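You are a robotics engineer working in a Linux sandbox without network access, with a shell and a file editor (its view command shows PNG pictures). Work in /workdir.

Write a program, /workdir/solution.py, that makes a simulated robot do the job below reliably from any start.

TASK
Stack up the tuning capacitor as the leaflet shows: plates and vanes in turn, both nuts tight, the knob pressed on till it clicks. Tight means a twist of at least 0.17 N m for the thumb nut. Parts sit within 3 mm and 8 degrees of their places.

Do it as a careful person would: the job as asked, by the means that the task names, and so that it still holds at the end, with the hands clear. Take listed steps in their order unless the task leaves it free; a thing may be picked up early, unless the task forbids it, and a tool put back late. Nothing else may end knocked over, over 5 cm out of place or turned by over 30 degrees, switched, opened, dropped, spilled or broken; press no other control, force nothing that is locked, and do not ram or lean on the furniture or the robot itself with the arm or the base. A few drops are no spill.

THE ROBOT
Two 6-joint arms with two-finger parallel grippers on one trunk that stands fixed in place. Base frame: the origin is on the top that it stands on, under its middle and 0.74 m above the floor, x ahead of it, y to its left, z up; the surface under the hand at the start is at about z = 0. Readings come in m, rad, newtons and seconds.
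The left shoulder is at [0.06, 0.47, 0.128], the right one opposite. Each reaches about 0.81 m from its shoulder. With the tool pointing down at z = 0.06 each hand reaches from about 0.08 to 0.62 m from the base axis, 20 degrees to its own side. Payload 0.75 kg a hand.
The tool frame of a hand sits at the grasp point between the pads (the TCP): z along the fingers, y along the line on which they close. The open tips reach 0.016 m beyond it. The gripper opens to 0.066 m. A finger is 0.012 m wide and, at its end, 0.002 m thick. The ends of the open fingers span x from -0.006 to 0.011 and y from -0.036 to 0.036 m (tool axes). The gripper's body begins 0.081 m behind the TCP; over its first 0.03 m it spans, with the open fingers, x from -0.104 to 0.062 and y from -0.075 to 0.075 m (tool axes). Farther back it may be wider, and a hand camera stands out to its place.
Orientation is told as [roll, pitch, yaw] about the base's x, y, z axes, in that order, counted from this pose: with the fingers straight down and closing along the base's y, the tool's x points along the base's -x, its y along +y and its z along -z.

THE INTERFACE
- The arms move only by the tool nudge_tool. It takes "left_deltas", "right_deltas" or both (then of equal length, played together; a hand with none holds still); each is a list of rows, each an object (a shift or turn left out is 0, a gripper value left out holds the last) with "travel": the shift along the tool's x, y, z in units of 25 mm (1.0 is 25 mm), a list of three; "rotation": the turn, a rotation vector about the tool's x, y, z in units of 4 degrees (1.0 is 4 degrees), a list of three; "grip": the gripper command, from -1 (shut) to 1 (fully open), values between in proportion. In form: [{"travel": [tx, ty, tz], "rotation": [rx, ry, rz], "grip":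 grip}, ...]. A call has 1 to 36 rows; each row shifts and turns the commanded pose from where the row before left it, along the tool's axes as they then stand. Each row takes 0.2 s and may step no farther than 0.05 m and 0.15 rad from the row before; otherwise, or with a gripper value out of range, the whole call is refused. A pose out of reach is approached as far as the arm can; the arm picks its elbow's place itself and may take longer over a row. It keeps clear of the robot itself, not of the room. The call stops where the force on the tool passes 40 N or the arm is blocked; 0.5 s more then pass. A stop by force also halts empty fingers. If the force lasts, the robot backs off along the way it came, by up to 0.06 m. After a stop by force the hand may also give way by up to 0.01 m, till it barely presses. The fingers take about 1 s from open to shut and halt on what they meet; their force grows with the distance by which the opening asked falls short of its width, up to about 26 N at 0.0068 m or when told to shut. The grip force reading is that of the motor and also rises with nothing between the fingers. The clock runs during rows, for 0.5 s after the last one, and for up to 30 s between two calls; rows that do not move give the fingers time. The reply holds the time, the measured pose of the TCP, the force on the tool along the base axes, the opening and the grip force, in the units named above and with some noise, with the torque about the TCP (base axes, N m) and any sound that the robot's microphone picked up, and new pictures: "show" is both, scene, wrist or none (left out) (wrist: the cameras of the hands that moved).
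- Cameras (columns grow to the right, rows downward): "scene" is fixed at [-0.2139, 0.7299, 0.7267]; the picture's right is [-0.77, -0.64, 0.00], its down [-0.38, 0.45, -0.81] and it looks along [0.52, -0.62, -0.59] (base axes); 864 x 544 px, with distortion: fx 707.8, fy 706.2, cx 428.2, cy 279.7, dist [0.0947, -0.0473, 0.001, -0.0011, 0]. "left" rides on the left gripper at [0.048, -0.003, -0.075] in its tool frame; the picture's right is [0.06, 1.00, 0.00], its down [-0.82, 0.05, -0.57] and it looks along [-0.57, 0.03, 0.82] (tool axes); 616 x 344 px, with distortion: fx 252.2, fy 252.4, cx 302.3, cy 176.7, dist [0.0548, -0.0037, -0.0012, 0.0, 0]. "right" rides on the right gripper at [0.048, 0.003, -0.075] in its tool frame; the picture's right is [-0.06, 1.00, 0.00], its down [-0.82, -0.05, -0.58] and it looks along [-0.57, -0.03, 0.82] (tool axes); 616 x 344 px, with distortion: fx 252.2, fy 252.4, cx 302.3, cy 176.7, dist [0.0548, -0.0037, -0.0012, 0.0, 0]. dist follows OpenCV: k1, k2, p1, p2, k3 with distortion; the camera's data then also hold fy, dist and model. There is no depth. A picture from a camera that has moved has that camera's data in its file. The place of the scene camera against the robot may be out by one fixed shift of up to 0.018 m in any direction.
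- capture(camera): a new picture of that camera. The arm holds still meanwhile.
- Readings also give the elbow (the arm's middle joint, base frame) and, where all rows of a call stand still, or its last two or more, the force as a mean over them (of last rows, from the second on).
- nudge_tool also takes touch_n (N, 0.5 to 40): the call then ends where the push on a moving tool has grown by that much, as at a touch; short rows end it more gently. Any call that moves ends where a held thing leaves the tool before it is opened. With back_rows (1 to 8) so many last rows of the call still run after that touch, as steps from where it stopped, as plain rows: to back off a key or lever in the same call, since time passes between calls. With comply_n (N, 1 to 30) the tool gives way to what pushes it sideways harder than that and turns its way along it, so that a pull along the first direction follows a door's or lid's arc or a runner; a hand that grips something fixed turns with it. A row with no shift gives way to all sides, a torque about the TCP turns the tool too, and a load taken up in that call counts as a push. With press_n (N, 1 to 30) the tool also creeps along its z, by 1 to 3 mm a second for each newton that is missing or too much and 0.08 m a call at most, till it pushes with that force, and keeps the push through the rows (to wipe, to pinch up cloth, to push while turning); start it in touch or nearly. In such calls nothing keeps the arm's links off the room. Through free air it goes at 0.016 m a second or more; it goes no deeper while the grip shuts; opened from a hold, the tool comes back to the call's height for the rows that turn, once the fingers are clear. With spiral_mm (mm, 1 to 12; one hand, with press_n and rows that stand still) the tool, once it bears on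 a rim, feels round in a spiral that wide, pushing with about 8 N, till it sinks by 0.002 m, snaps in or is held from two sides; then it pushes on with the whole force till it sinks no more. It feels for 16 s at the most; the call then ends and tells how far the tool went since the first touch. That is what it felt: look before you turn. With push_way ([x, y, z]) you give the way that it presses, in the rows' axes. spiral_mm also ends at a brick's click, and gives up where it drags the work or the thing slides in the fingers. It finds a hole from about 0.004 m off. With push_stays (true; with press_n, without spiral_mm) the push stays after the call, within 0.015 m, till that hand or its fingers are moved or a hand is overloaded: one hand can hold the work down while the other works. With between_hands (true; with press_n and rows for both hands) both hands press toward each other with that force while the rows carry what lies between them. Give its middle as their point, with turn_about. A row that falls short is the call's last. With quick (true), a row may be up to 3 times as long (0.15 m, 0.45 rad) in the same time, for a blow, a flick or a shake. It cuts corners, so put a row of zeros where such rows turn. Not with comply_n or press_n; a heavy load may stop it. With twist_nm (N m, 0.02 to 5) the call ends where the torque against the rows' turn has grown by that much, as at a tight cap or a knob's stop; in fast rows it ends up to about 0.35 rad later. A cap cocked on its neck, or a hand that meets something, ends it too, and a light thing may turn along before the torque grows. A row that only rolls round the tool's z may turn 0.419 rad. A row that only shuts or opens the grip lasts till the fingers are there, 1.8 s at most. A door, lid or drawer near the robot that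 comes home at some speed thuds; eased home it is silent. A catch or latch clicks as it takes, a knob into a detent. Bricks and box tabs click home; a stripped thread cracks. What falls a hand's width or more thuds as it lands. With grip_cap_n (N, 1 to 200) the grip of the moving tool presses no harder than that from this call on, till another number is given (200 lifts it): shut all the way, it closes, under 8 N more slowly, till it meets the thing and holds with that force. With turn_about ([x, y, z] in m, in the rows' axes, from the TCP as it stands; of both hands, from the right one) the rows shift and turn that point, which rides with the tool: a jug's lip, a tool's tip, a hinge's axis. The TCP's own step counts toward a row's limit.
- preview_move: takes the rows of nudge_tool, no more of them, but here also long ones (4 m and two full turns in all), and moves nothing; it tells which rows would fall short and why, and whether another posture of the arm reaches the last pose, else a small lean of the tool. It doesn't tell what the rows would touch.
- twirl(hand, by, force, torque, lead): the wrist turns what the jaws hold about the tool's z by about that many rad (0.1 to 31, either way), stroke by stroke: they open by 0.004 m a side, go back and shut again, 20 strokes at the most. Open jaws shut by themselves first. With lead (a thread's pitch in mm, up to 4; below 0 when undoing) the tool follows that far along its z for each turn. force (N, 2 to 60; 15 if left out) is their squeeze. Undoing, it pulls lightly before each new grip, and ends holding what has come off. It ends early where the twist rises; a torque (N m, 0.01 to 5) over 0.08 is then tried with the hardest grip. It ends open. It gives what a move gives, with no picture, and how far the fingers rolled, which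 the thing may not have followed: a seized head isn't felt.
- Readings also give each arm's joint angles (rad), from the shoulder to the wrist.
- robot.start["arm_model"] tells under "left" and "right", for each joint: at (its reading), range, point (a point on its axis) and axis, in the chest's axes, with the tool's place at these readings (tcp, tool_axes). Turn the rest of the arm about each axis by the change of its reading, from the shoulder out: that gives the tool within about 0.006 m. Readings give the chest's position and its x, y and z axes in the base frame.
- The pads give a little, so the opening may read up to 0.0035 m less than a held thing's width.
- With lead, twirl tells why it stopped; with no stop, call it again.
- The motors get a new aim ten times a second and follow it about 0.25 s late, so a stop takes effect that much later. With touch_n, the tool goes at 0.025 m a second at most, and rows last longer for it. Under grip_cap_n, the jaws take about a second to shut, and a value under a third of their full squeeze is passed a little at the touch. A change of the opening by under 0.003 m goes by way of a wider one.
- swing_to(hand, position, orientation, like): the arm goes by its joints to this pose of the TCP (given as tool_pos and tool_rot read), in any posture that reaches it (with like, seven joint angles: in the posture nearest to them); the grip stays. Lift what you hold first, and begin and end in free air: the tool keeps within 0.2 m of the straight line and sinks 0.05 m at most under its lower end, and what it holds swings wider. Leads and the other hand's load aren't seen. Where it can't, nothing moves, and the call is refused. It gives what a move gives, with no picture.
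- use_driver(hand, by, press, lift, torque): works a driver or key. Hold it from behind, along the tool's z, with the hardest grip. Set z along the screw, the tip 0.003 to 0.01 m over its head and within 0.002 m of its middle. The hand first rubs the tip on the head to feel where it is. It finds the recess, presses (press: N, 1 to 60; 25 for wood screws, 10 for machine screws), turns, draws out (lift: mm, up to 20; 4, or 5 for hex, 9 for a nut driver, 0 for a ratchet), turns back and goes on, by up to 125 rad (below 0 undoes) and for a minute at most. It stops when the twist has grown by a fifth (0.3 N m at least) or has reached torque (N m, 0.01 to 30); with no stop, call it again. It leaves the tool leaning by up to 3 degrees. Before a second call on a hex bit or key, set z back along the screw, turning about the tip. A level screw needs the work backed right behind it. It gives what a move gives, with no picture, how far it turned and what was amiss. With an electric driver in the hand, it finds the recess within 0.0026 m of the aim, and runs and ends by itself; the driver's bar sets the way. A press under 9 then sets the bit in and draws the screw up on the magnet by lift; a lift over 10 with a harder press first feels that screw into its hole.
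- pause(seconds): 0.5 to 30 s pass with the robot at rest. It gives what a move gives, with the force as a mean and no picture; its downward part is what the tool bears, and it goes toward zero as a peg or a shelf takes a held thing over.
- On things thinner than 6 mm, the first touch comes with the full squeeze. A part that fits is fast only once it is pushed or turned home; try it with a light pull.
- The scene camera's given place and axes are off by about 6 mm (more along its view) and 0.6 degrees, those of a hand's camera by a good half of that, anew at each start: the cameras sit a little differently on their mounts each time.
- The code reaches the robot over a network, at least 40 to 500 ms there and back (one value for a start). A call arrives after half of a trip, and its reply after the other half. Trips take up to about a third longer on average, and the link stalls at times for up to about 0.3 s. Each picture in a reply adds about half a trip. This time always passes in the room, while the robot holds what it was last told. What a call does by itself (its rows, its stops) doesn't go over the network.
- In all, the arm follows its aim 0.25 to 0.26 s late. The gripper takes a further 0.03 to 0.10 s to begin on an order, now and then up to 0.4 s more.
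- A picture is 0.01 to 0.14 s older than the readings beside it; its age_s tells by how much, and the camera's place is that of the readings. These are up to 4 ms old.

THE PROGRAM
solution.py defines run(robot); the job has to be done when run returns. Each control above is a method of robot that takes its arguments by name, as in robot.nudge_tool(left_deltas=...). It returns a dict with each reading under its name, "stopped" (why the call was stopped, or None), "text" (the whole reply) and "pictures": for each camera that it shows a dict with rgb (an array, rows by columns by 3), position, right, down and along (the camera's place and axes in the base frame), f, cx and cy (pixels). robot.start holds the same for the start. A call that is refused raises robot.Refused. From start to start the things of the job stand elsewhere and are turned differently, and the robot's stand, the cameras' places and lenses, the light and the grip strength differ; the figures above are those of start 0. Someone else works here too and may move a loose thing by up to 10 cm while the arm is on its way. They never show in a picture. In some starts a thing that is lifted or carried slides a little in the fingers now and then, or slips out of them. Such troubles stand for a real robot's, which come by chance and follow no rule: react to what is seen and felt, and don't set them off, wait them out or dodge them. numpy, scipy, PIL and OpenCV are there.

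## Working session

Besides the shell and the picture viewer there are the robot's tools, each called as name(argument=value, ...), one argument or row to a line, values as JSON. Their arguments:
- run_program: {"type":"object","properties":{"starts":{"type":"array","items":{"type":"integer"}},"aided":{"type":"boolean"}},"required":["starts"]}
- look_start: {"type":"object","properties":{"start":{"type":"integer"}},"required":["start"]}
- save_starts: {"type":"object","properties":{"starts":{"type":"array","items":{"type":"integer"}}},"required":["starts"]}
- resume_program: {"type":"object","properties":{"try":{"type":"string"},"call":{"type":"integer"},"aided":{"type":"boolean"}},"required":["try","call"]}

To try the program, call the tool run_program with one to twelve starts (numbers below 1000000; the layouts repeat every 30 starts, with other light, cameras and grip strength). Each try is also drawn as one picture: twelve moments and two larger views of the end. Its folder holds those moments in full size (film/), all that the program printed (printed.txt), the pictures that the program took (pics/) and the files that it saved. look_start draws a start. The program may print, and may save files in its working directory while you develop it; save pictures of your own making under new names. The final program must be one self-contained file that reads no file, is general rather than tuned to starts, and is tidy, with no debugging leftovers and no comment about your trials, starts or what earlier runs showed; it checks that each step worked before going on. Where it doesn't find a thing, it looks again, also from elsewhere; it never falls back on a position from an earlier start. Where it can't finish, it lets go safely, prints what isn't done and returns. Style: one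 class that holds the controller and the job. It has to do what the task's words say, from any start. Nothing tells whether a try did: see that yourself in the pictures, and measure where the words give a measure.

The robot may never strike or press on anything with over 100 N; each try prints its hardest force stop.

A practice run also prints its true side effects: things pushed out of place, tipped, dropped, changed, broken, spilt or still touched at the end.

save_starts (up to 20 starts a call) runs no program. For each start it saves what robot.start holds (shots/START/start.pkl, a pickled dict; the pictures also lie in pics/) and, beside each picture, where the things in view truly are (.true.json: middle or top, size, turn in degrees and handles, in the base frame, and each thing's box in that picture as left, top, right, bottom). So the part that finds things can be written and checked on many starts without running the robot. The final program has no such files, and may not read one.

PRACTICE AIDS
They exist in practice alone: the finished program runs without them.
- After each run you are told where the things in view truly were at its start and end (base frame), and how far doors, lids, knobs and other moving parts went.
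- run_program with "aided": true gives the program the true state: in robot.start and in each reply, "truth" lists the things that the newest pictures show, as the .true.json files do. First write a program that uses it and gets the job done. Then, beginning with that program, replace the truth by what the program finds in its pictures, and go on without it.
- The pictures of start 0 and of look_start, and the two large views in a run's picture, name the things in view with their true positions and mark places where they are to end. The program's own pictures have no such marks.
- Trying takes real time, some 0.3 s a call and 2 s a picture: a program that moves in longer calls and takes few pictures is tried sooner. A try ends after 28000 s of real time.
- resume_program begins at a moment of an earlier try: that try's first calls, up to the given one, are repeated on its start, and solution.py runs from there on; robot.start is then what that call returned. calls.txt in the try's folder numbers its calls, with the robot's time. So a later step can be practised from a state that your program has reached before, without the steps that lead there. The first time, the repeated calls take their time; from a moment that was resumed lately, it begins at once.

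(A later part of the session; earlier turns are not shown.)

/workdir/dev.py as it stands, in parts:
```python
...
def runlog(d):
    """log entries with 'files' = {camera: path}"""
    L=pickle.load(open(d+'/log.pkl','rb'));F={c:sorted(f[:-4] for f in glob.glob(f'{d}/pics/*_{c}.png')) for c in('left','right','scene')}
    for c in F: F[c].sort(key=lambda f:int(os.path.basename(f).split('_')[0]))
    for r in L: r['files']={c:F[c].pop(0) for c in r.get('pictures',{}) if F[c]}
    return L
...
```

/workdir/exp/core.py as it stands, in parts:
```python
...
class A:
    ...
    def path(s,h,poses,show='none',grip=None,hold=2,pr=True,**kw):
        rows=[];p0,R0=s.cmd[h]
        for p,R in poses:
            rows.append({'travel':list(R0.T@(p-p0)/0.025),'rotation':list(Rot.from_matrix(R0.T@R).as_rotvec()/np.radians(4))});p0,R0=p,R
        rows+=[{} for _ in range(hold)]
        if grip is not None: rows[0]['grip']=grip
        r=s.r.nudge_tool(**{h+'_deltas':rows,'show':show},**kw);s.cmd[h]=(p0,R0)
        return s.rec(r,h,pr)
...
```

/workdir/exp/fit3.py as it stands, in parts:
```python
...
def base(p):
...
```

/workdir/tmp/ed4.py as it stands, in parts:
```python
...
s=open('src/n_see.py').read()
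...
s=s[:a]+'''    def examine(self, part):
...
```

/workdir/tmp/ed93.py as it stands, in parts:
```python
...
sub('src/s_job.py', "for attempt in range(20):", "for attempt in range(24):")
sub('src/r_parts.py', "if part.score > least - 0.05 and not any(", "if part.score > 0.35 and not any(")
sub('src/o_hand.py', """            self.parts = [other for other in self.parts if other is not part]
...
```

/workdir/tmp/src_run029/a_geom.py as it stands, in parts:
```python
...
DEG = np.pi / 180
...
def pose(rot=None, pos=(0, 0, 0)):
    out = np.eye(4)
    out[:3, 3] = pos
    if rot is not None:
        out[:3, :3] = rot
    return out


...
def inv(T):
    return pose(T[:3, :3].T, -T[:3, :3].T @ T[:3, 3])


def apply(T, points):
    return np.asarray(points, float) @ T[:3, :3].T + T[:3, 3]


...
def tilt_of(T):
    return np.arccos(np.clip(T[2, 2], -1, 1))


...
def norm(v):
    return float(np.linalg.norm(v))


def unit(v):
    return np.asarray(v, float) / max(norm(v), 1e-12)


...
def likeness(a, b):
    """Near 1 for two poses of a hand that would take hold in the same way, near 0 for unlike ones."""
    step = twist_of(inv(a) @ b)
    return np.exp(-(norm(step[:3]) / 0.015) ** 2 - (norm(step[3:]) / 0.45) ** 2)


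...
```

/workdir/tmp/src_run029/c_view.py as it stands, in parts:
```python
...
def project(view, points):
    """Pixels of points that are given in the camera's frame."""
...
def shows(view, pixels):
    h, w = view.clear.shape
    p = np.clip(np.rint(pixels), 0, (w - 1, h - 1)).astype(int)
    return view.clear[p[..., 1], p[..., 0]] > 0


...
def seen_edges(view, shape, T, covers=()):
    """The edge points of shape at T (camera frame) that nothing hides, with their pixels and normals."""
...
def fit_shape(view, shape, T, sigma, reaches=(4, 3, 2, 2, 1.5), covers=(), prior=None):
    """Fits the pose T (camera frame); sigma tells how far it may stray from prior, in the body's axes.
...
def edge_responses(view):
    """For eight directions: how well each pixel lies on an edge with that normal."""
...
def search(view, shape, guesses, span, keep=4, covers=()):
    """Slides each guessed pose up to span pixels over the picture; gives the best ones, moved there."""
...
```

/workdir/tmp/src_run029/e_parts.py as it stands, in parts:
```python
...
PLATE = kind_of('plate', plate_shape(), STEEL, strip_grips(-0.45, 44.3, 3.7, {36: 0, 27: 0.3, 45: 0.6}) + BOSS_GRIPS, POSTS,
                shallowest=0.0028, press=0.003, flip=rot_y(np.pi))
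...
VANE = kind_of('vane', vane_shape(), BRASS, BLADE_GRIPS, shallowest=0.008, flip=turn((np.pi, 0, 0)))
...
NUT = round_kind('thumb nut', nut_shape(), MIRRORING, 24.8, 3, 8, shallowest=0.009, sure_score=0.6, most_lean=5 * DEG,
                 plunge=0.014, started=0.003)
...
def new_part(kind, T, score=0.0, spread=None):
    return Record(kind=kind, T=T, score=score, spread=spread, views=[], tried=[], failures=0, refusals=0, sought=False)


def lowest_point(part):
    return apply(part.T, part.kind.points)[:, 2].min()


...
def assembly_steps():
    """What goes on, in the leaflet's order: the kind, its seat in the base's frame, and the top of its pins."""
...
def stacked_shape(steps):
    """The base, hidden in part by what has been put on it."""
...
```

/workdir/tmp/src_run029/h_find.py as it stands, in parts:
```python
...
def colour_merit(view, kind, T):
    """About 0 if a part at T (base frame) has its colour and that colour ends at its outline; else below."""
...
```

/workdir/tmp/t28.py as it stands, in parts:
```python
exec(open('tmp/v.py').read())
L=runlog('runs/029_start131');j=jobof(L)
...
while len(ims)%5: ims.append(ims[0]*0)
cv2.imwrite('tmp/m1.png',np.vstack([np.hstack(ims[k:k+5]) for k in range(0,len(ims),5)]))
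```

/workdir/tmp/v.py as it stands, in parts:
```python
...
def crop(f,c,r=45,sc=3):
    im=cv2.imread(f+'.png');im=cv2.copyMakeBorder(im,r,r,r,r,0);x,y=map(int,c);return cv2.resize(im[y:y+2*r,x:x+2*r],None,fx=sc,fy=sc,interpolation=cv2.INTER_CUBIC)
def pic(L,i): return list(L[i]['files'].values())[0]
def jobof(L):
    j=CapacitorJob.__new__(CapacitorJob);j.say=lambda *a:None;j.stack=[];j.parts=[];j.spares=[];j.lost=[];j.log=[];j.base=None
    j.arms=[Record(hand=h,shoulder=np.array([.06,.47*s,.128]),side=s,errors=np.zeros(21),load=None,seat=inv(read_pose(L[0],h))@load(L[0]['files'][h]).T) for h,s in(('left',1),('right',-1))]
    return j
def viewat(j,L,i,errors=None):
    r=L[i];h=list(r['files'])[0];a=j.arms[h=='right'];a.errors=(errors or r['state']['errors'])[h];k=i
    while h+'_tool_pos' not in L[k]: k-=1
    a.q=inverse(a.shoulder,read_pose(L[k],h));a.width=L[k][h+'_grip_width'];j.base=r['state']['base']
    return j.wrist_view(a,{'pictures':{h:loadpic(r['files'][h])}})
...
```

```bash
cd /workdir && cat > tmp/t30.py <<'EOF'
exec(open('tmp/v.py').read())
cases=[('030_start200',209,223),('030_start201',256,262),('030_start213',215,222),('030_start215',136,143),('030_start206',240,253),('030_start229',58,68),('028_start43',177,200),('028_start59',197,220)]
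rows=[]
for run,a,b in cases:
    L=runlog('runs/'+run);j=jobof(L);ims=[]
    for i in range(a,b+1):
        if not L[i]['files']: continue
        v=viewat(j,L,i);c=apply(j.base,(0,0,.04));d=norm(v.T[:3,3]-c);uv=project(v,apply(inv(v.T),c[None]))
        if d<.3 and shows(v,uv)[0]:
            r=int(252*.11/d);im=cv2.resize(crop(pic(L,i),uv[0],r,1),(300,300),interpolation=cv2.INTER_CUBIC);cv2.putText(im,f'{run[-3:]} {i} {d:.2f}',(2,14),0,.5,(0,255,255));ims.append(im)
    ims=ims[-2:]
    rows+=ims+[np.zeros((300,300,3),np.uint8)]*(2-len(ims))
cv2.imwrite('tmp/m1.png',np.vstack([np.hstack(rows[k:k+4]) for k in range(0,len(rows),4)]))
EOF
python3 tmp/t30.py
```

```text
(no output)
```

View /workdir/tmp/m1.png

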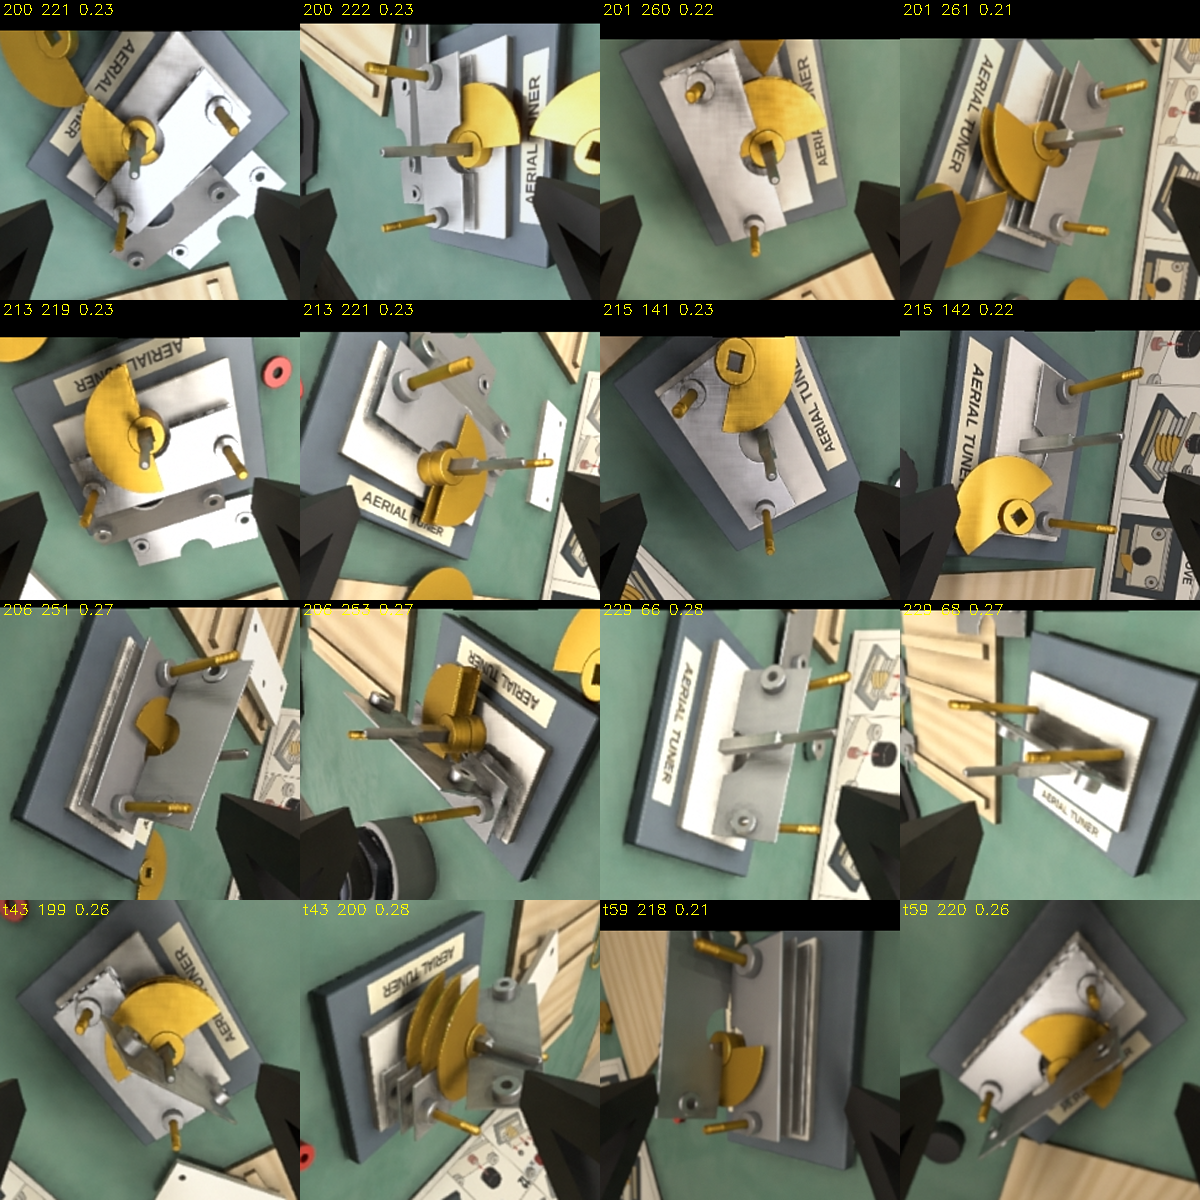

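```bash
cd /workdir && cp -r src tmp/src_ed93 && cat > tmp/ed94.py <<'EOF'
import sys; sys.path.insert(0,'.')
from sub import sub
with open('src/h_find.py','a') as f: f.write('''

def facing(view, kind, T):
    """How squarely a view shows a flat part at T (base frame), from 0 (edge-on) to 1; a round part always shows well."""
    return 1.0 if kind.round else abs(T[:3, 2] @ unit(apply(T, kind.middle) - view.T[:3, 3]))


def unexplained(view, bodies):
    """The view at half its size, without the edges of these shapes at their poses (camera frame)."""
    small = Record(image=cv2.resize(view.image, None, fx=0.5, fy=0.5, interpolation=cv2.INTER_AREA), clear=view.clear[::2, ::2],
                   f=view.f / 2, c=view.c / 2 - 0.25, k=view.k, T=view.T, responses=None)
    known = np.zeros(edge_responses(small).shape, np.uint8)
    for shape, T in bodies:
        _, pixels, normals = seen_edges(small, shape, T, [body for body in bodies if body[0] is not shape])
        for pixel, angle in zip(np.rint(pixels).astype(int).tolist(), np.arctan2(*normals.T[::-1]) / np.pi * 8):
            for index in (int(np.floor(angle)) % 8, int(np.ceil(angle)) % 8):
                cv2.circle(known[index], pixel, 2, 1, -1)
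    small.responses = np.where(known > 0, np.minimum(small.responses, 0.1), small.responses)
    return small


def all_attitudes(kind):
    """Rotations that cover the ways in which a fallen part may come to rest; a plate's length stays about level."""
    turns = np.arange(0, 360, 30 if kind.round else 15 if kind is VANE else 7.5)
    pitches = (0,) if kind.round else (-60, -40, -20, 0, 20, 40, 60) if kind is VANE else (-15, 0, 15)
    angles = [(roll, pitch, yaw) for roll in range(0, 360, 20) for pitch in pitches for yaw in turns]
    return Rotation.from_euler('xyz', angles, degrees=True).as_matrix()
''')
with open('src/r_parts.py','a') as f: f.write('''
    def astray_in(self, views, kind):
        """The part that shows best in these views, in any attitude, on or against the capacitor; None if there is none."""
        capacitor, centre, found = stacked_shape(self.stack), apply(self.base, (0, 0, 0.04)), []
        mounted = [self.base @ step.seat for step in self.stack if step.kind is kind]
        for view in views:
            back, sight = inv(view.T), centre - view.T[:3, 3]
            bodies = [(capacitor, back @ self.base)] + [(step.kind.shape, back @ self.base @ step.seat) for step in self.stack]
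            poses = [pose(rot, centre + farther * sight - rot @ kind.middle) for rot in all_attitudes(kind) for farther in (-0.12, 0.02, 0.16)]
            guesses = [back @ T for T in poses if facing(view, kind, T) > 0.45]
            for guess in search(unexplained(view, bodies), kind.shape, guesses, 0.05 * view.f[0] / norm(sight), 30):
                fit = fit_shape(view, kind.shape, guess, [0.015] * 3 + [0.3] * 3, (7, 6, 5, 4, 3, 2, 2, 1.5), bodies[:1])
                T = view.T @ fit.T
                if (fit.score > 0.5 and abs(lowest_point(new_part(kind, T)) - 0.05) < 0.056
                        and all(likeness(T, seat) < 0.5 for seat in mounted)):
                    found.append(self.confirmed(new_part(kind, T), views, capacitor))
        self.log = found  #dbg
        return max(found, key=lambda part: part.score, default=None)

    def confirmed(self, part, views, capacitor):
        """Scores a part by the views that show it best."""
        kind, scores = part.kind, [0.3, 0.3]
        for view in views:
            back = inv(view.T)
            fit = fit_shape(view, kind.shape, back @ part.T, [0.002] * 3 + [0.02] * 3, (3, 2, 1.5), [(capacitor, back @ self.base)])
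            if fit.count > 40 and facing(view, kind, part.T) > 0.35:
                scores.append(fit.score)
        part.score = np.mean(sorted(scores)[-3:])
        part.all = np.round(scores[2:], 2)  #dbg
        return part
''')
EOF
python3 tmp/ed94.py; cat > tmp/t31.py <<'EOF'
exec(open('tmp/v.py').read())
cases={'200':('030_start200',209,223,PLATE,4),'201':('030_start201',256,262,VANE,5),'213':('030_start213',215,222,PLATE,4),'215':('030_start215',136,143,VANE,1),'206':('030_start206',228,253,PLATE,4),'229':('030_start229',60,68,PLATE,0),'43':('028_start43',177,200,PLATE,6),'59':('028_start59',197,220,PLATE,6),
'227':('030_start227',305,311,VANE,7),'227p':('030_start227',305,311,PLATE,7),'204':('030_start204',130,156,VANE,3),'204p':('030_start204',317,343,PLATE,6),'201p':('030_start201',160,183,PLATE,4),'227n':('030_start227',305,311,NUT,7)}
def case(name,most=4):
    run,a,b,kind,n=cases[name]
    L=runlog('runs/'+run);j=jobof(L);V=[];j.stack=assembly_steps()[:n]
    for i in range(a,b+1):
        if not L[i]['files']: continue
        v=viewat(j,L,i,L[b]['state']['errors']);j.base=L[b]['state']['base'];c=apply(j.base,(0,0,.04));d=norm(v.T[:3,3]-c);uv=project(v,apply(inv(v.T),c[None]));v.i=i;v.d=d;v.way=unit(c-v.T[:3,3])
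        if .19<d<.3 and shows(v,uv)[0] and v.arm.width>.06: V.append(v)
    S=[V[-1]]
    while len(S)<min(most,len(V)): S.append(max(V,key=lambda v:min(norm(v.way-s.way) for s in S)))
    T={tuple(t['centre']):t for r in L[a:b+1] for t in r.get('truth') or [] if t['name'].split()[-1]==kind.name.split()[-1] and 'end' not in t['name'] and norm(t['centre'][:2]-j.base[:2,3])<.15}
    return L,j,S,kind,T
if __name__=='__main__':
  for name in sys.argv[1:]:
    L,j,S,kind,T=case(name);t=time.process_time();p=j.astray_in(S,kind)
    print(name,kind.name,[(v.i,round(v.d,2)) for v in S],'cpu',round(time.process_time()-t),[(c,t['yaw'],t['tilt']) for c,t in T.items() if t['tilt']>3][:2])
    seen=[]
    for p in sorted(j.log,key=lambda p:-p.score):
        if len(seen)<4 and all(likeness(p.T,q.T)<.5 for q in seen):
            seen.append(p);print('   ',round(p.score,2),p.all,apply(p.T,kind.middle).round(3),'tilt',round(tilt_of(p.T)/DEG),'n',sum(likeness(p.T,q.T)>.5 for q in j.log),'col',[round(colour_merit(v,kind,p.T),2) for v in S])
    pickle.dump([(p.T,p.score) for p in seen],open(f'tmp/stray_{name}.pkl','wb'))
EOF
(python3 tmp/t31.py 200 201 213 215 227 204 227n > tmp/o1.txt 2>&1 & python3 tmp/t31.py 206 229 43 59 227p 204p 201p > tmp/o2.txt 2>&1; wait); cat tmp/o1.txt tmp/o2.txt
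```

```text
200 plate [(222, 0.23), (219, 0.23), (221, 0.23), (218, 0.23)] cpu 71 [((0.18, 0.14, 0.006), 31.0, 180), ((0.218, 0.132, 0.021), 26.0, 17)]
    0.82 [0.81 0.81 0.84] [0.214 0.13  0.023] tilt 19 n 3 col [np.float64(-0.23), np.float64(-0.24), np.float64(-0.25), np.float64(-0.28)]
    0.66 [0.42 0.67 0.6  0.7 ] [0.214 0.129 0.021] tilt 163 n 1 col [np.float64(-0.24), np.float64(-0.23), np.float64(-0.24), np.float64(-0.27)]
    0.56 [0.42 0.68 0.58] [0.178 0.139 0.003] tilt 177 n 1 col [np.float64(-0.19), np.float64(-0.18), np.float64(-0.2), np.float64(-0.42)]
    0.42 [0.67 0.19 0.03] [0.328 0.122 0.097] tilt 143 n 1 col [-1.0, np.float64(-0.12), np.float64(-0.19), np.float64(-0.44)]
201 vane [(261, 0.21), (257, 0.23), (260, 0.22), (258, 0.22)] cpu 46 [((0.253, -0.061, 0.02), -62.0, 22)]
    0.81 [0.79 0.79 0.83] [ 0.259 -0.056  0.021] tilt 22 n 3 col [np.float64(0.0), np.float64(-0.03), np.float64(-0.01), np.float64(-0.02)]
    0.48 [0.41 0.64 0.39] [ 0.261 -0.055  0.027] tilt 165 n 3 col [np.float64(-0.02), np.float64(-0.05), np.float64(-0.19), np.float64(-0.08)]
    0.43 [0.69 0.06] [ 0.266 -0.043  0.024] tilt 55 n 1 col [np.float64(-0.15), np.float64(-0.23), np.float64(-0.5), np.float64(-0.29)]
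    0.37 [0.52] [ 0.263 -0.05   0.032] tilt 74 n 2 col [np.float64(-0.14), np.float64(-0.05), np.float64(-0.3), np.float64(-0.07)]
213 plate [(221, 0.23), (216, 0.23), (217, 0.22), (219, 0.23)] cpu 67 [((0.242, 0.101, 0.006), -7.0, 180), ((0.263, 0.063, 0.024), -4.0, 22)]
    0.74 [0.64 0.77 0.73 0.74] [0.265 0.062 0.024] tilt 22 n 1 col [np.float64(-0.22), np.float64(-0.23), np.float64(-0.26), np.float64(-0.23)]
    0.62 [0.4  0.7  0.57 0.58] [0.265 0.06  0.02 ] tilt 161 n 1 col [np.float64(-0.23), np.float64(-0.23), np.float64(-0.26), np.float64(-0.22)]
    0.5 [0.72 0.37 0.4  0.09] [ 0.334 -0.061  0.109] tilt 123 n 5 col [np.float64(-0.14), np.float64(-0.37), np.float64(-0.27), np.float64(-0.42)]
    0.44 [0.71 0.11 0.29 0.05] [ 0.32  -0.06   0.116] tilt 118 n 1 col [np.float64(-0.14), np.float64(-0.37), np.float64(-0.28), np.float64(-0.39)]
215 vane [(142, 0.22), (136, 0.29), (138, 0.22), (141, 0.23)] cpu 60 [((0.313, -0.037, 0.029), 132.0, 168)]
    0.87 [0.89 0.8  0.89 0.83] [ 0.309 -0.037  0.03 ] tilt 167 n 6 col [np.float64(0.05), np.float64(0.02), np.float64(0.05), np.float64(0.06)]
    0.75 [0.72 0.62 0.71 0.81] [ 0.313 -0.036  0.022] tilt 13 n 7 col [np.float64(0.05), np.float64(-0.01), np.float64(0.04), np.float64(0.05)]
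    0.7 [0.63 0.38 0.55 0.92] [ 0.313 -0.033  0.019] tilt 22 n 2 col [np.float64(-0.02), np.float64(-0.07), np.float64(-0.01), np.float64(0.05)]
    0.69 [0.59 0.62 0.84] [ 0.312 -0.035  0.02 ] tilt 153 n 3 col [np.float64(-0.03), np.float64(-0.08), np.float64(-0.02), np.float64(0.06)]
227 vane [(310, 0.22), (306, 0.23), (309, 0.23), (307, 0.23)] cpu 56 []
    0.38 [0.55 0.08 0.11 0.04] [0.314 0.078 0.057] tilt 107 n 1 col [np.float64(-0.16), np.float64(-0.36), np.float64(-0.38), np.float64(-0.38)]
    0.37 [0.51] [ 0.268 -0.075  0.115] tilt 83 n 1 col [np.float64(-0.4), np.float64(-0.37), np.float64(-0.36), -1.0]
204 vane [(156, 0.29), (148, 0.19), (154, 0.27), (152, 0.27)] cpu 52 [((0.319, -0.066, 0.01), -106.0, 172)]
    0.66 [0.3  0.8  0.87] [ 0.317 -0.065  0.009] tilt 171 n 1 col [np.float64(0.05), np.float64(0.05), np.float64(-0.05), np.float64(0.03)]
    0.46 [0.07 0.18 0.77] [ 0.312 -0.058  0.016] tilt 1 n 1 col [np.float64(-0.16), np.float64(-0.02), np.float64(-0.06), np.float64(0.02)]
    0.39 [0.02 0.15 0.58] [ 0.308 -0.049  0.031] tilt 8 n 1 col [np.float64(-0.34), np.float64(-0.3), np.float64(-0.23), np.float64(0.02)]
    0.38 [0.12 0.54] [ 0.304 -0.048  0.04 ] tilt 83 n 4 col [np.float64(-0.21), np.float64(-0.32), np.float64(-0.22), np.float64(0.01)]
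227n thumb nut [(310, 0.22), (306, 0.23), (309, 0.23), (307, 0.23)] cpu 14 []
    0.42 [0.11 0.65] [ 0.287 -0.087  0.107] tilt 37 n 3 col [np.float64(-0.37), np.float64(-0.26), np.float64(-0.34), -1.0]
    0.42 [0.09 0.65] [ 0.288 -0.087  0.107] tilt 41 n 4 col [np.float64(-0.35), np.float64(-0.26), np.float64(-0.33), -1.0]
    0.42 [0.09 0.65] [ 0.288 -0.087  0.107] tilt 41 n 4 col [np.float64(-0.35), np.float64(-0.26), np.float64(-0.33), -1.0]
    0.42 [0.11 0.65] [ 0.287 -0.087  0.107] tilt 37 n 3 col [np.float64(-0.37), np.float64(-0.26), np.float64(-0.34), -1.0]
206 plate [(253, 0.27), (243, 0.21), (239, 0.21), (241, 0.21)] cpu 67 [((0.176, -0.079, 0.064), 86.0, 107)]
    0.56 [0.81 0.58] [ 0.177 -0.076  0.063] tilt 111 n 1 col [np.float64(-0.36), np.float64(-0.34), np.float64(-0.17), np.float64(-0.19)]
    0.47 [0.48 0.63 0.07 0.15] [ 0.217 -0.058  0.013] tilt 166 n 1 col [np.float64(-0.21), np.float64(-0.23), np.float64(-0.33), np.float64(-0.3)]
    0.44 [0.44 0.59 0.06 0.26] [ 0.215 -0.058  0.014] tilt 4 n 1 col [np.float64(-0.21), np.float64(-0.22), np.float64(-0.35), np.float64(-0.28)]
    0.42 [0.65 0.14] [ 0.268 -0.161  0.098] tilt 115 n 4 col [np.float64(-0.41), -1.0, np.float64(-0.16), np.float64(-0.36)]
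229 plate [(68, 0.27), (66, 0.28), (65, 0.26), (64, 0.2)] cpu 54 [((0.29, -0.04, 0.046), -97.0, 70)]
    0.44 [0.72 0.08 0.05] [ 0.324 -0.131  0.108] tilt 122 n 4 col [np.float64(-0.3), np.float64(-0.13), np.float64(-0.44), np.float64(-0.36)]
    0.44 [0.71 0.05 0.12] [ 0.312 -0.128  0.114] tilt 118 n 2 col [np.float64(-0.25), np.float64(-0.14), np.float64(-0.36), np.float64(-0.29)]
    0.43 [0.69 0.03 0.05] [ 0.322 -0.131  0.11 ] tilt 60 n 2 col [np.float64(-0.32), np.float64(-0.13), np.float64(-0.45), np.float64(-0.39)]
    0.42 [0.65 0.   0.  ] [ 0.384 -0.092  0.082] tilt 113 n 2 col [np.float64(-0.45), np.float64(-0.11), np.float64(-0.38), np.float64(-0.4)]
43 plate [(200, 0.28), (193, 0.21), (186, 0.21), (190, 0.21)] cpu 63 [((0.338, 0.008, 0.071), -77.0, 90)]
    0.5 [0.51 0.21 0.68] [0.371 0.028 0.025] tilt 157 n 1 col [np.float64(-0.45), np.float64(-0.3), np.float64(-0.31), np.float64(-0.29)]
    0.48 [0.15 0.54 0.18 0.59] [0.37  0.037 0.056] tilt 157 n 1 col [np.float64(-0.28), np.float64(-0.3), np.float64(-0.31), np.float64(-0.28)]
    0.41 [0.05 0.63] [0.394 0.107 0.059] tilt 172 n 6 col [np.float64(-0.32), np.float64(-0.37), np.float64(0.02), -1.0]
    0.4 [0.09 0.6 ] [0.389 0.119 0.059] tilt 177 n 4 col [np.float64(-0.42), np.float64(-0.36), np.float64(0.04), -1.0]
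59 plate [(220, 0.26), (212, 0.21), (207, 0.21), (210, 0.21)] cpu 79 [((0.183, -0.01, 0.079), 60.0, 90)]
    0.51 [0.31 0.63 0.58] [ 0.191 -0.013  0.075] tilt 92 n 2 col [np.float64(-0.22), np.float64(-0.19), np.float64(-0.19), np.float64(-0.48)]
    0.41 [0.12 0.64 0.08 0.03] [ 0.288 -0.059  0.107] tilt 117 n 1 col [np.float64(-0.36), np.float64(-0.03), np.float64(-0.26), np.float64(-0.37)]
    0.41 [0.14 0.62 0.1  0.01] [ 0.283 -0.057  0.11 ] tilt 66 n 2 col [np.float64(-0.36), np.float64(-0.02), np.float64(-0.26), np.float64(-0.37)]
    0.39 [0.2  0.57 0.08 0.01] [ 0.283 -0.056  0.106] tilt 137 n 1 col [np.float64(-0.36), np.float64(-0.04), np.float64(-0.28), np.float64(-0.37)]
227p plate [(310, 0.22), (306, 0.23), (309, 0.23), (307, 0.23)] cpu 72 []
    0.43 [0.58 0.03 0.01 0.41] [ 0.377 -0.08   0.089] tilt 126 n 1 col [np.float64(-0.19), np.float64(-0.44), np.float64(-0.52), np.float64(-0.19)]
    0.42 [0.5  0.05 0.1  0.47] [ 0.344 -0.086  0.103] tilt 145 n 1 col [np.float64(-0.16), np.float64(-0.4), np.float64(-0.42), np.float64(-0.21)]
    0.42 [0.3  0.01 0.1  0.65] [0.39  0.022 0.083] tilt 117 n 2 col [np.float64(-0.21), np.float64(-0.45), np.float64(-0.37), np.float64(-0.1)]
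    0.42 [0.32 0.05 0.09 0.63] [0.389 0.02  0.084] tilt 63 n 2 col [np.float64(-0.21), np.float64(-0.46), np.float64(-0.37), np.float64(-0.1)]
204p plate [(343, 0.29), (332, 0.22), (341, 0.28), (339, 0.27)] cpu 67 [((0.14, 0.1, 0.006), 31.0, 180)]
    0.85 [0.73 0.87 0.96] [0.135 0.101 0.007] tilt 179 n 15 col [np.float64(0.02), np.float64(0.03), np.float64(0.02), np.float64(-0.01)]
    0.78 [0.65 0.72 0.95] [0.135 0.101 0.012] tilt 1 n 11 col [np.float64(0.02), np.float64(0.0), np.float64(0.02), np.float64(-0.02)]
    0.53 [0.6  0.34 0.65] [0.138 0.103 0.01 ] tilt 179 n 1 col [np.float64(0.02), np.float64(-0.32), np.float64(0.01), np.float64(-0.05)]
    0.42 [0.64 0.33 0.14] [ 0.284 -0.012  0.109] tilt 119 n 1 col [np.float64(-0.37), np.float64(-0.16), np.float64(-0.32), np.float64(-0.38)]
201p plate [(183, 0.27), (173, 0.2), (181, 0.27), (176, 0.19)] cpu 77 [((0.289, 0.092, 0.019), -117.0, 17)]
    0.61 [0.79 0.74] [0.29  0.096 0.014] tilt 164 n 1 col [np.float64(-0.07), np.float64(-0.1), np.float64(-0.09), -1.0]
    0.44 [0.71 0.2  0.21] [0.289 0.096 0.006] tilt 164 n 1 col [np.float64(-0.09), np.float64(-0.19), np.float64(-0.12), -1.0]
    0.38 [0.14 0.54] [0.322 0.068 0.099] tilt 99 n 1 col [np.float64(-0.34), np.float64(-0.25), np.float64(-0.36), np.float64(-0.39)]
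```

```bash
cd /workdir; ls; wc src/*.py; cat b.sh; cat exp/full.py; cat exp/dbg.py; cat exp/drop.py
```

```text
__pycache__
b.sh
dev.py
exp
kin.py
mont.py
old
pics
pm.py
runs
shots
solution.py
src
st.py
start0
sub.py
tmp
tr.sh
   108    339   2456 src/a_geom.py
   179   1117   7624 src/b_shape.py
   153   1094   7842 src/c_view.py
    92    565   4024 src/d_arm.py
   183   1310   9211 src/e_parts.py
    95    594   4575 src/f_calib.py
    52    390   2927 src/g_map.py
   122    852   6633 src/h_find.py
   216   1279  11490 src/m_motion.py
   217   1738  13760 src/n_see.py
   257   1885  15742 src/o_hand.py
   246   1672  14029 src/p_mount.py
   161   1133   9215 src/q_base.py
    86    717   5891 src/r_parts.py
   153    741   7228 src/s_job.py
  2320  15426 122647 total
#!/bin/bash
cd /workdir; cat src/*.py exp/dbg.py exp/$1.py > solution.py; python3 -m py_compile solution.py
def nut_truth(j,step):
    p=apply(j.base,step.seat[:3,3]);return [(t['centre'][2],t['yaw'],t['tilt']) for t in j.reply.get('truth') or [] if t['name']=='thumb nut' and norm(t['centre'][:2]-p[:2])<.02]
def stack_truth(j):
    j.say('TRUTH',sorted(near_truth(j,KINDS),key=lambda t:t[1][2])[-2:])
CapacitorJob.nut_truth=nut_truth;CapacitorJob.stack_truth=stack_truth;CapacitorJob.dbg_show={'show':'wrist'}
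def run(robot):
    import traceback
    spy=Spy(robot);j=CapacitorJob(spy);spy.job=j;spy.cap=2800
    try: j.run()
    except BaseException: j.say(traceback.format_exc());print(traceback.format_exc())
    finally: spy.save()


import pickle, time
class Spy:
    def __init__(s,r): s.r=r;s.start=r.start;s.Refused=r.Refused;s.log=[dict(r.start,tag='start')];s.tag='';s.extra={};s.txt=open('trace.txt','w');s.t0=time.time();s.np=0;s.truth={};s.job=None;s.cap=1e9
    def __getattr__(s,n):
        def f(**k):
            if s.log[-1].get('t',0)>getattr(s,'cap',1e9): raise KeyboardInterrupt('cap')
            r=getattr(s.r,n)(**k);e=dict(r,tag=s.tag,call=n,args={a:b for a,b in k.items() if 'deltas' not in a},**s.extra)
            if e.get('pictures'): e['pictures']={c:{k:v for k,v in p.items() if k!='rgb'} for c,p in e['pictures'].items()};s.np+=1
            if getattr(s,'job',None): e['state']=dict(errors={a.hand:a.errors for a in s.job.arms},base=s.job.base,load={a.hand:a.load and (a.load.kind.name,a.load.T) for a in s.job.arms})
            s.log.append(e)
            for k in r:
                if 'sound' in k or 'hear' in k: s.say('SOUND',k,r[k])
            if n not in('nudge_tool','swing_to','capture','preview_move'): s.say('TEXT',' | '.join(l for l in r['text'].split('\n') if not l.startswith(('left_','right_','chest'))))
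            for t in r.get('truth') or []: s.truth[(t['name'],tuple(t['centre']))]=t
            return r
        return f
    def say(s,*a):
        def fm(x):
            if isinstance(x,(tuple,list)): return '('+' '.join(map(fm,x))+')'
            if isinstance(x,np.ndarray): return '['+' '.join((f'{v:.1f}' if np.abs(x).max()>.99 else f'{v:.4f}') for v in x.ravel())+']'
            if isinstance(x,float): return f'{x:.4f}' if abs(x)<.1 else f'{x:.2f}'
            return str(x)
        s.txt.write(f'{len(s.log)-1} {s.log[-1].get("t",0):.0f}s '+' '.join(map(fm,a))+'\n');s.txt.flush()
    def save(s):
        s.say('real time',time.time()-s.t0,'cpu',time.process_time(),'pictures',s.np)
        s.log[0]['pictures']={c:{} for c in s.log[0].get('pictures',{})}
        pickle.dump(s.log,open('log.pkl','wb'))
np.set_printoptions(linewidth=200,suppress=True,precision=4)
CapacitorJob.say=lambda self,*a: self.robot.say(*a)
KINDS={'notched plate':PLATE,'brass vane':VANE,'ceramic end plate':END_PLATE,'red collar':COLLAR,'thumb nut':NUT,'fluted black knob':KNOB}
def true_parts(T):
    out=[]
    for t in T:
        if t['name'] in KINDS:
            k=KINDS[t['name']];R=rot_z(t['yaw']*DEG);m=k.middle*[1,1,0]+[0,0,t['size'][2]/2]
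            p=new_part(k,pose(R,t['centre']-R@m));p.tilt=t['tilt']
            if not any(o.kind is k and norm(o.T[:3,3]-p.T[:3,3])<.01 for o in out): out.append(p)
    return out

def resumed(robot,folder,call):
    L=pickle.load(open('/workdir/runs/'+folder+'/log.pkl','rb'));st=L[call]['state'];n=int(folder.split('start')[1])
    first=dict(L[0]);first['pictures']={}
    import json,glob
    for h in('left','right'):
        f=sorted(glob.glob(f'/workdir/runs/{folder}/pics/000_{h}.json'))[0];p=json.load(open(f));p['rgb']=cv2.imread(f[:-4]+'png')[...,::-1].copy();first['pictures'][h]=p
    spy=Spy(robot);spy.start=first;j=CapacitorJob(spy);spy.job=j;j.note(robot.start);j.base=st['base'];j.marks=[j.base];j.leaflet=flat(.6,0,0)
    for a in j.arms:
        a.errors=st['errors'][a.hand];a.aim=a.q;l=st['load'][a.hand]
        if l:
            k=[k for k in KINDS.values() if k.name==l[0]][0];a.load=Record(kind=k,T=l[1],width=a.width,part=new_part(k,np.eye(4)))
    return spy,j
def near_truth(j,names,r=.07):
    return [(t['name'][:7],np.array(t['centre'])*1e3,t['yaw'],t['tilt']) for t in j.robot.log[-1].get('truth',[]) if t['name'] in names and norm(np.subtract(t['centre'][:2],j.base[:2,3]))<r]
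CapacitorJob.nut_truth=lambda j,s:None;CapacitorJob.stack_truth=lambda j:None;CapacitorJob.dbg_show={}
def run(robot):
    import traceback
    spy=Spy(robot);j=CapacitorJob(spy);spy.job=j;spy.cap=1300
    seed=int(abs(robot.start['left_tool_pos'][0]*1e4+robot.start['right_tool_pos'][1]*1e4));rng=np.random.default_rng(seed)
    first=seed%7;n=[0];thread=j.thread;j.say('FIRST',first)
    def faulty(arm,step):
        m=j.mounting(arm,step,arm.load.T,arm.load.width)
        if len(j.stack)<first or m is None or n[0]>=2+len(j.stack)-first: return thread(arm,step)
        n[0]+=1
        T=j.base@step.seat@pose(rot_z(m.angle))@shift(z=step.mouth-step.seat[2,3]+rng.choice([.012,.03]))@inv(arm.load.T)
        way=unit((true_tool(arm,arm.q)-T)[:3,3]*(1,1,0))*rng.choice([.002,.01,.025,.045])
        q=readings_for(arm,shift(*way)@T)
        if q is None: return thread(arm,step)
        j.travel(arm,q);w=arm.width;j.say('INJECT',step.kind.name,way*1e3)
        j.set_grip(arm,w+.005);j.set_grip(arm,0)
        j.send(arm,[],still=2,show='wrist');j.check_load(arm,.002)
        return thread(arm,step)
    j.thread=faulty
    def table(kind):
        j.say('TRAPPED?',near_truth(j,KINDS,.12))
        for d in (.22,.16):
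            for arm in j.arms:
                options,views=j.viewpoints(arm,apply(j.base,(0,0,.05)),d,18*DEG,.03),[]
                j.make_way(arm)
                while options and len(views)<2:
                    views.append(j.look(arm,next_viewpoint(options,[v.q for v in views]).q,grip=OPEN))
        j.say('TRAPPED',near_truth(j,KINDS,.12))
        raise KeyboardInterrupt
    search=j.search_table
    j.search_table=lambda kind: table(kind) if n[0] else search(kind)
    spare=j.take_spare
    j.take_spare=lambda kind,least: False if n[0] else spare(kind,least)
    try: j.run()
    except BaseException: j.say(traceback.format_exc()[-300:])
    finally: spy.save()
```

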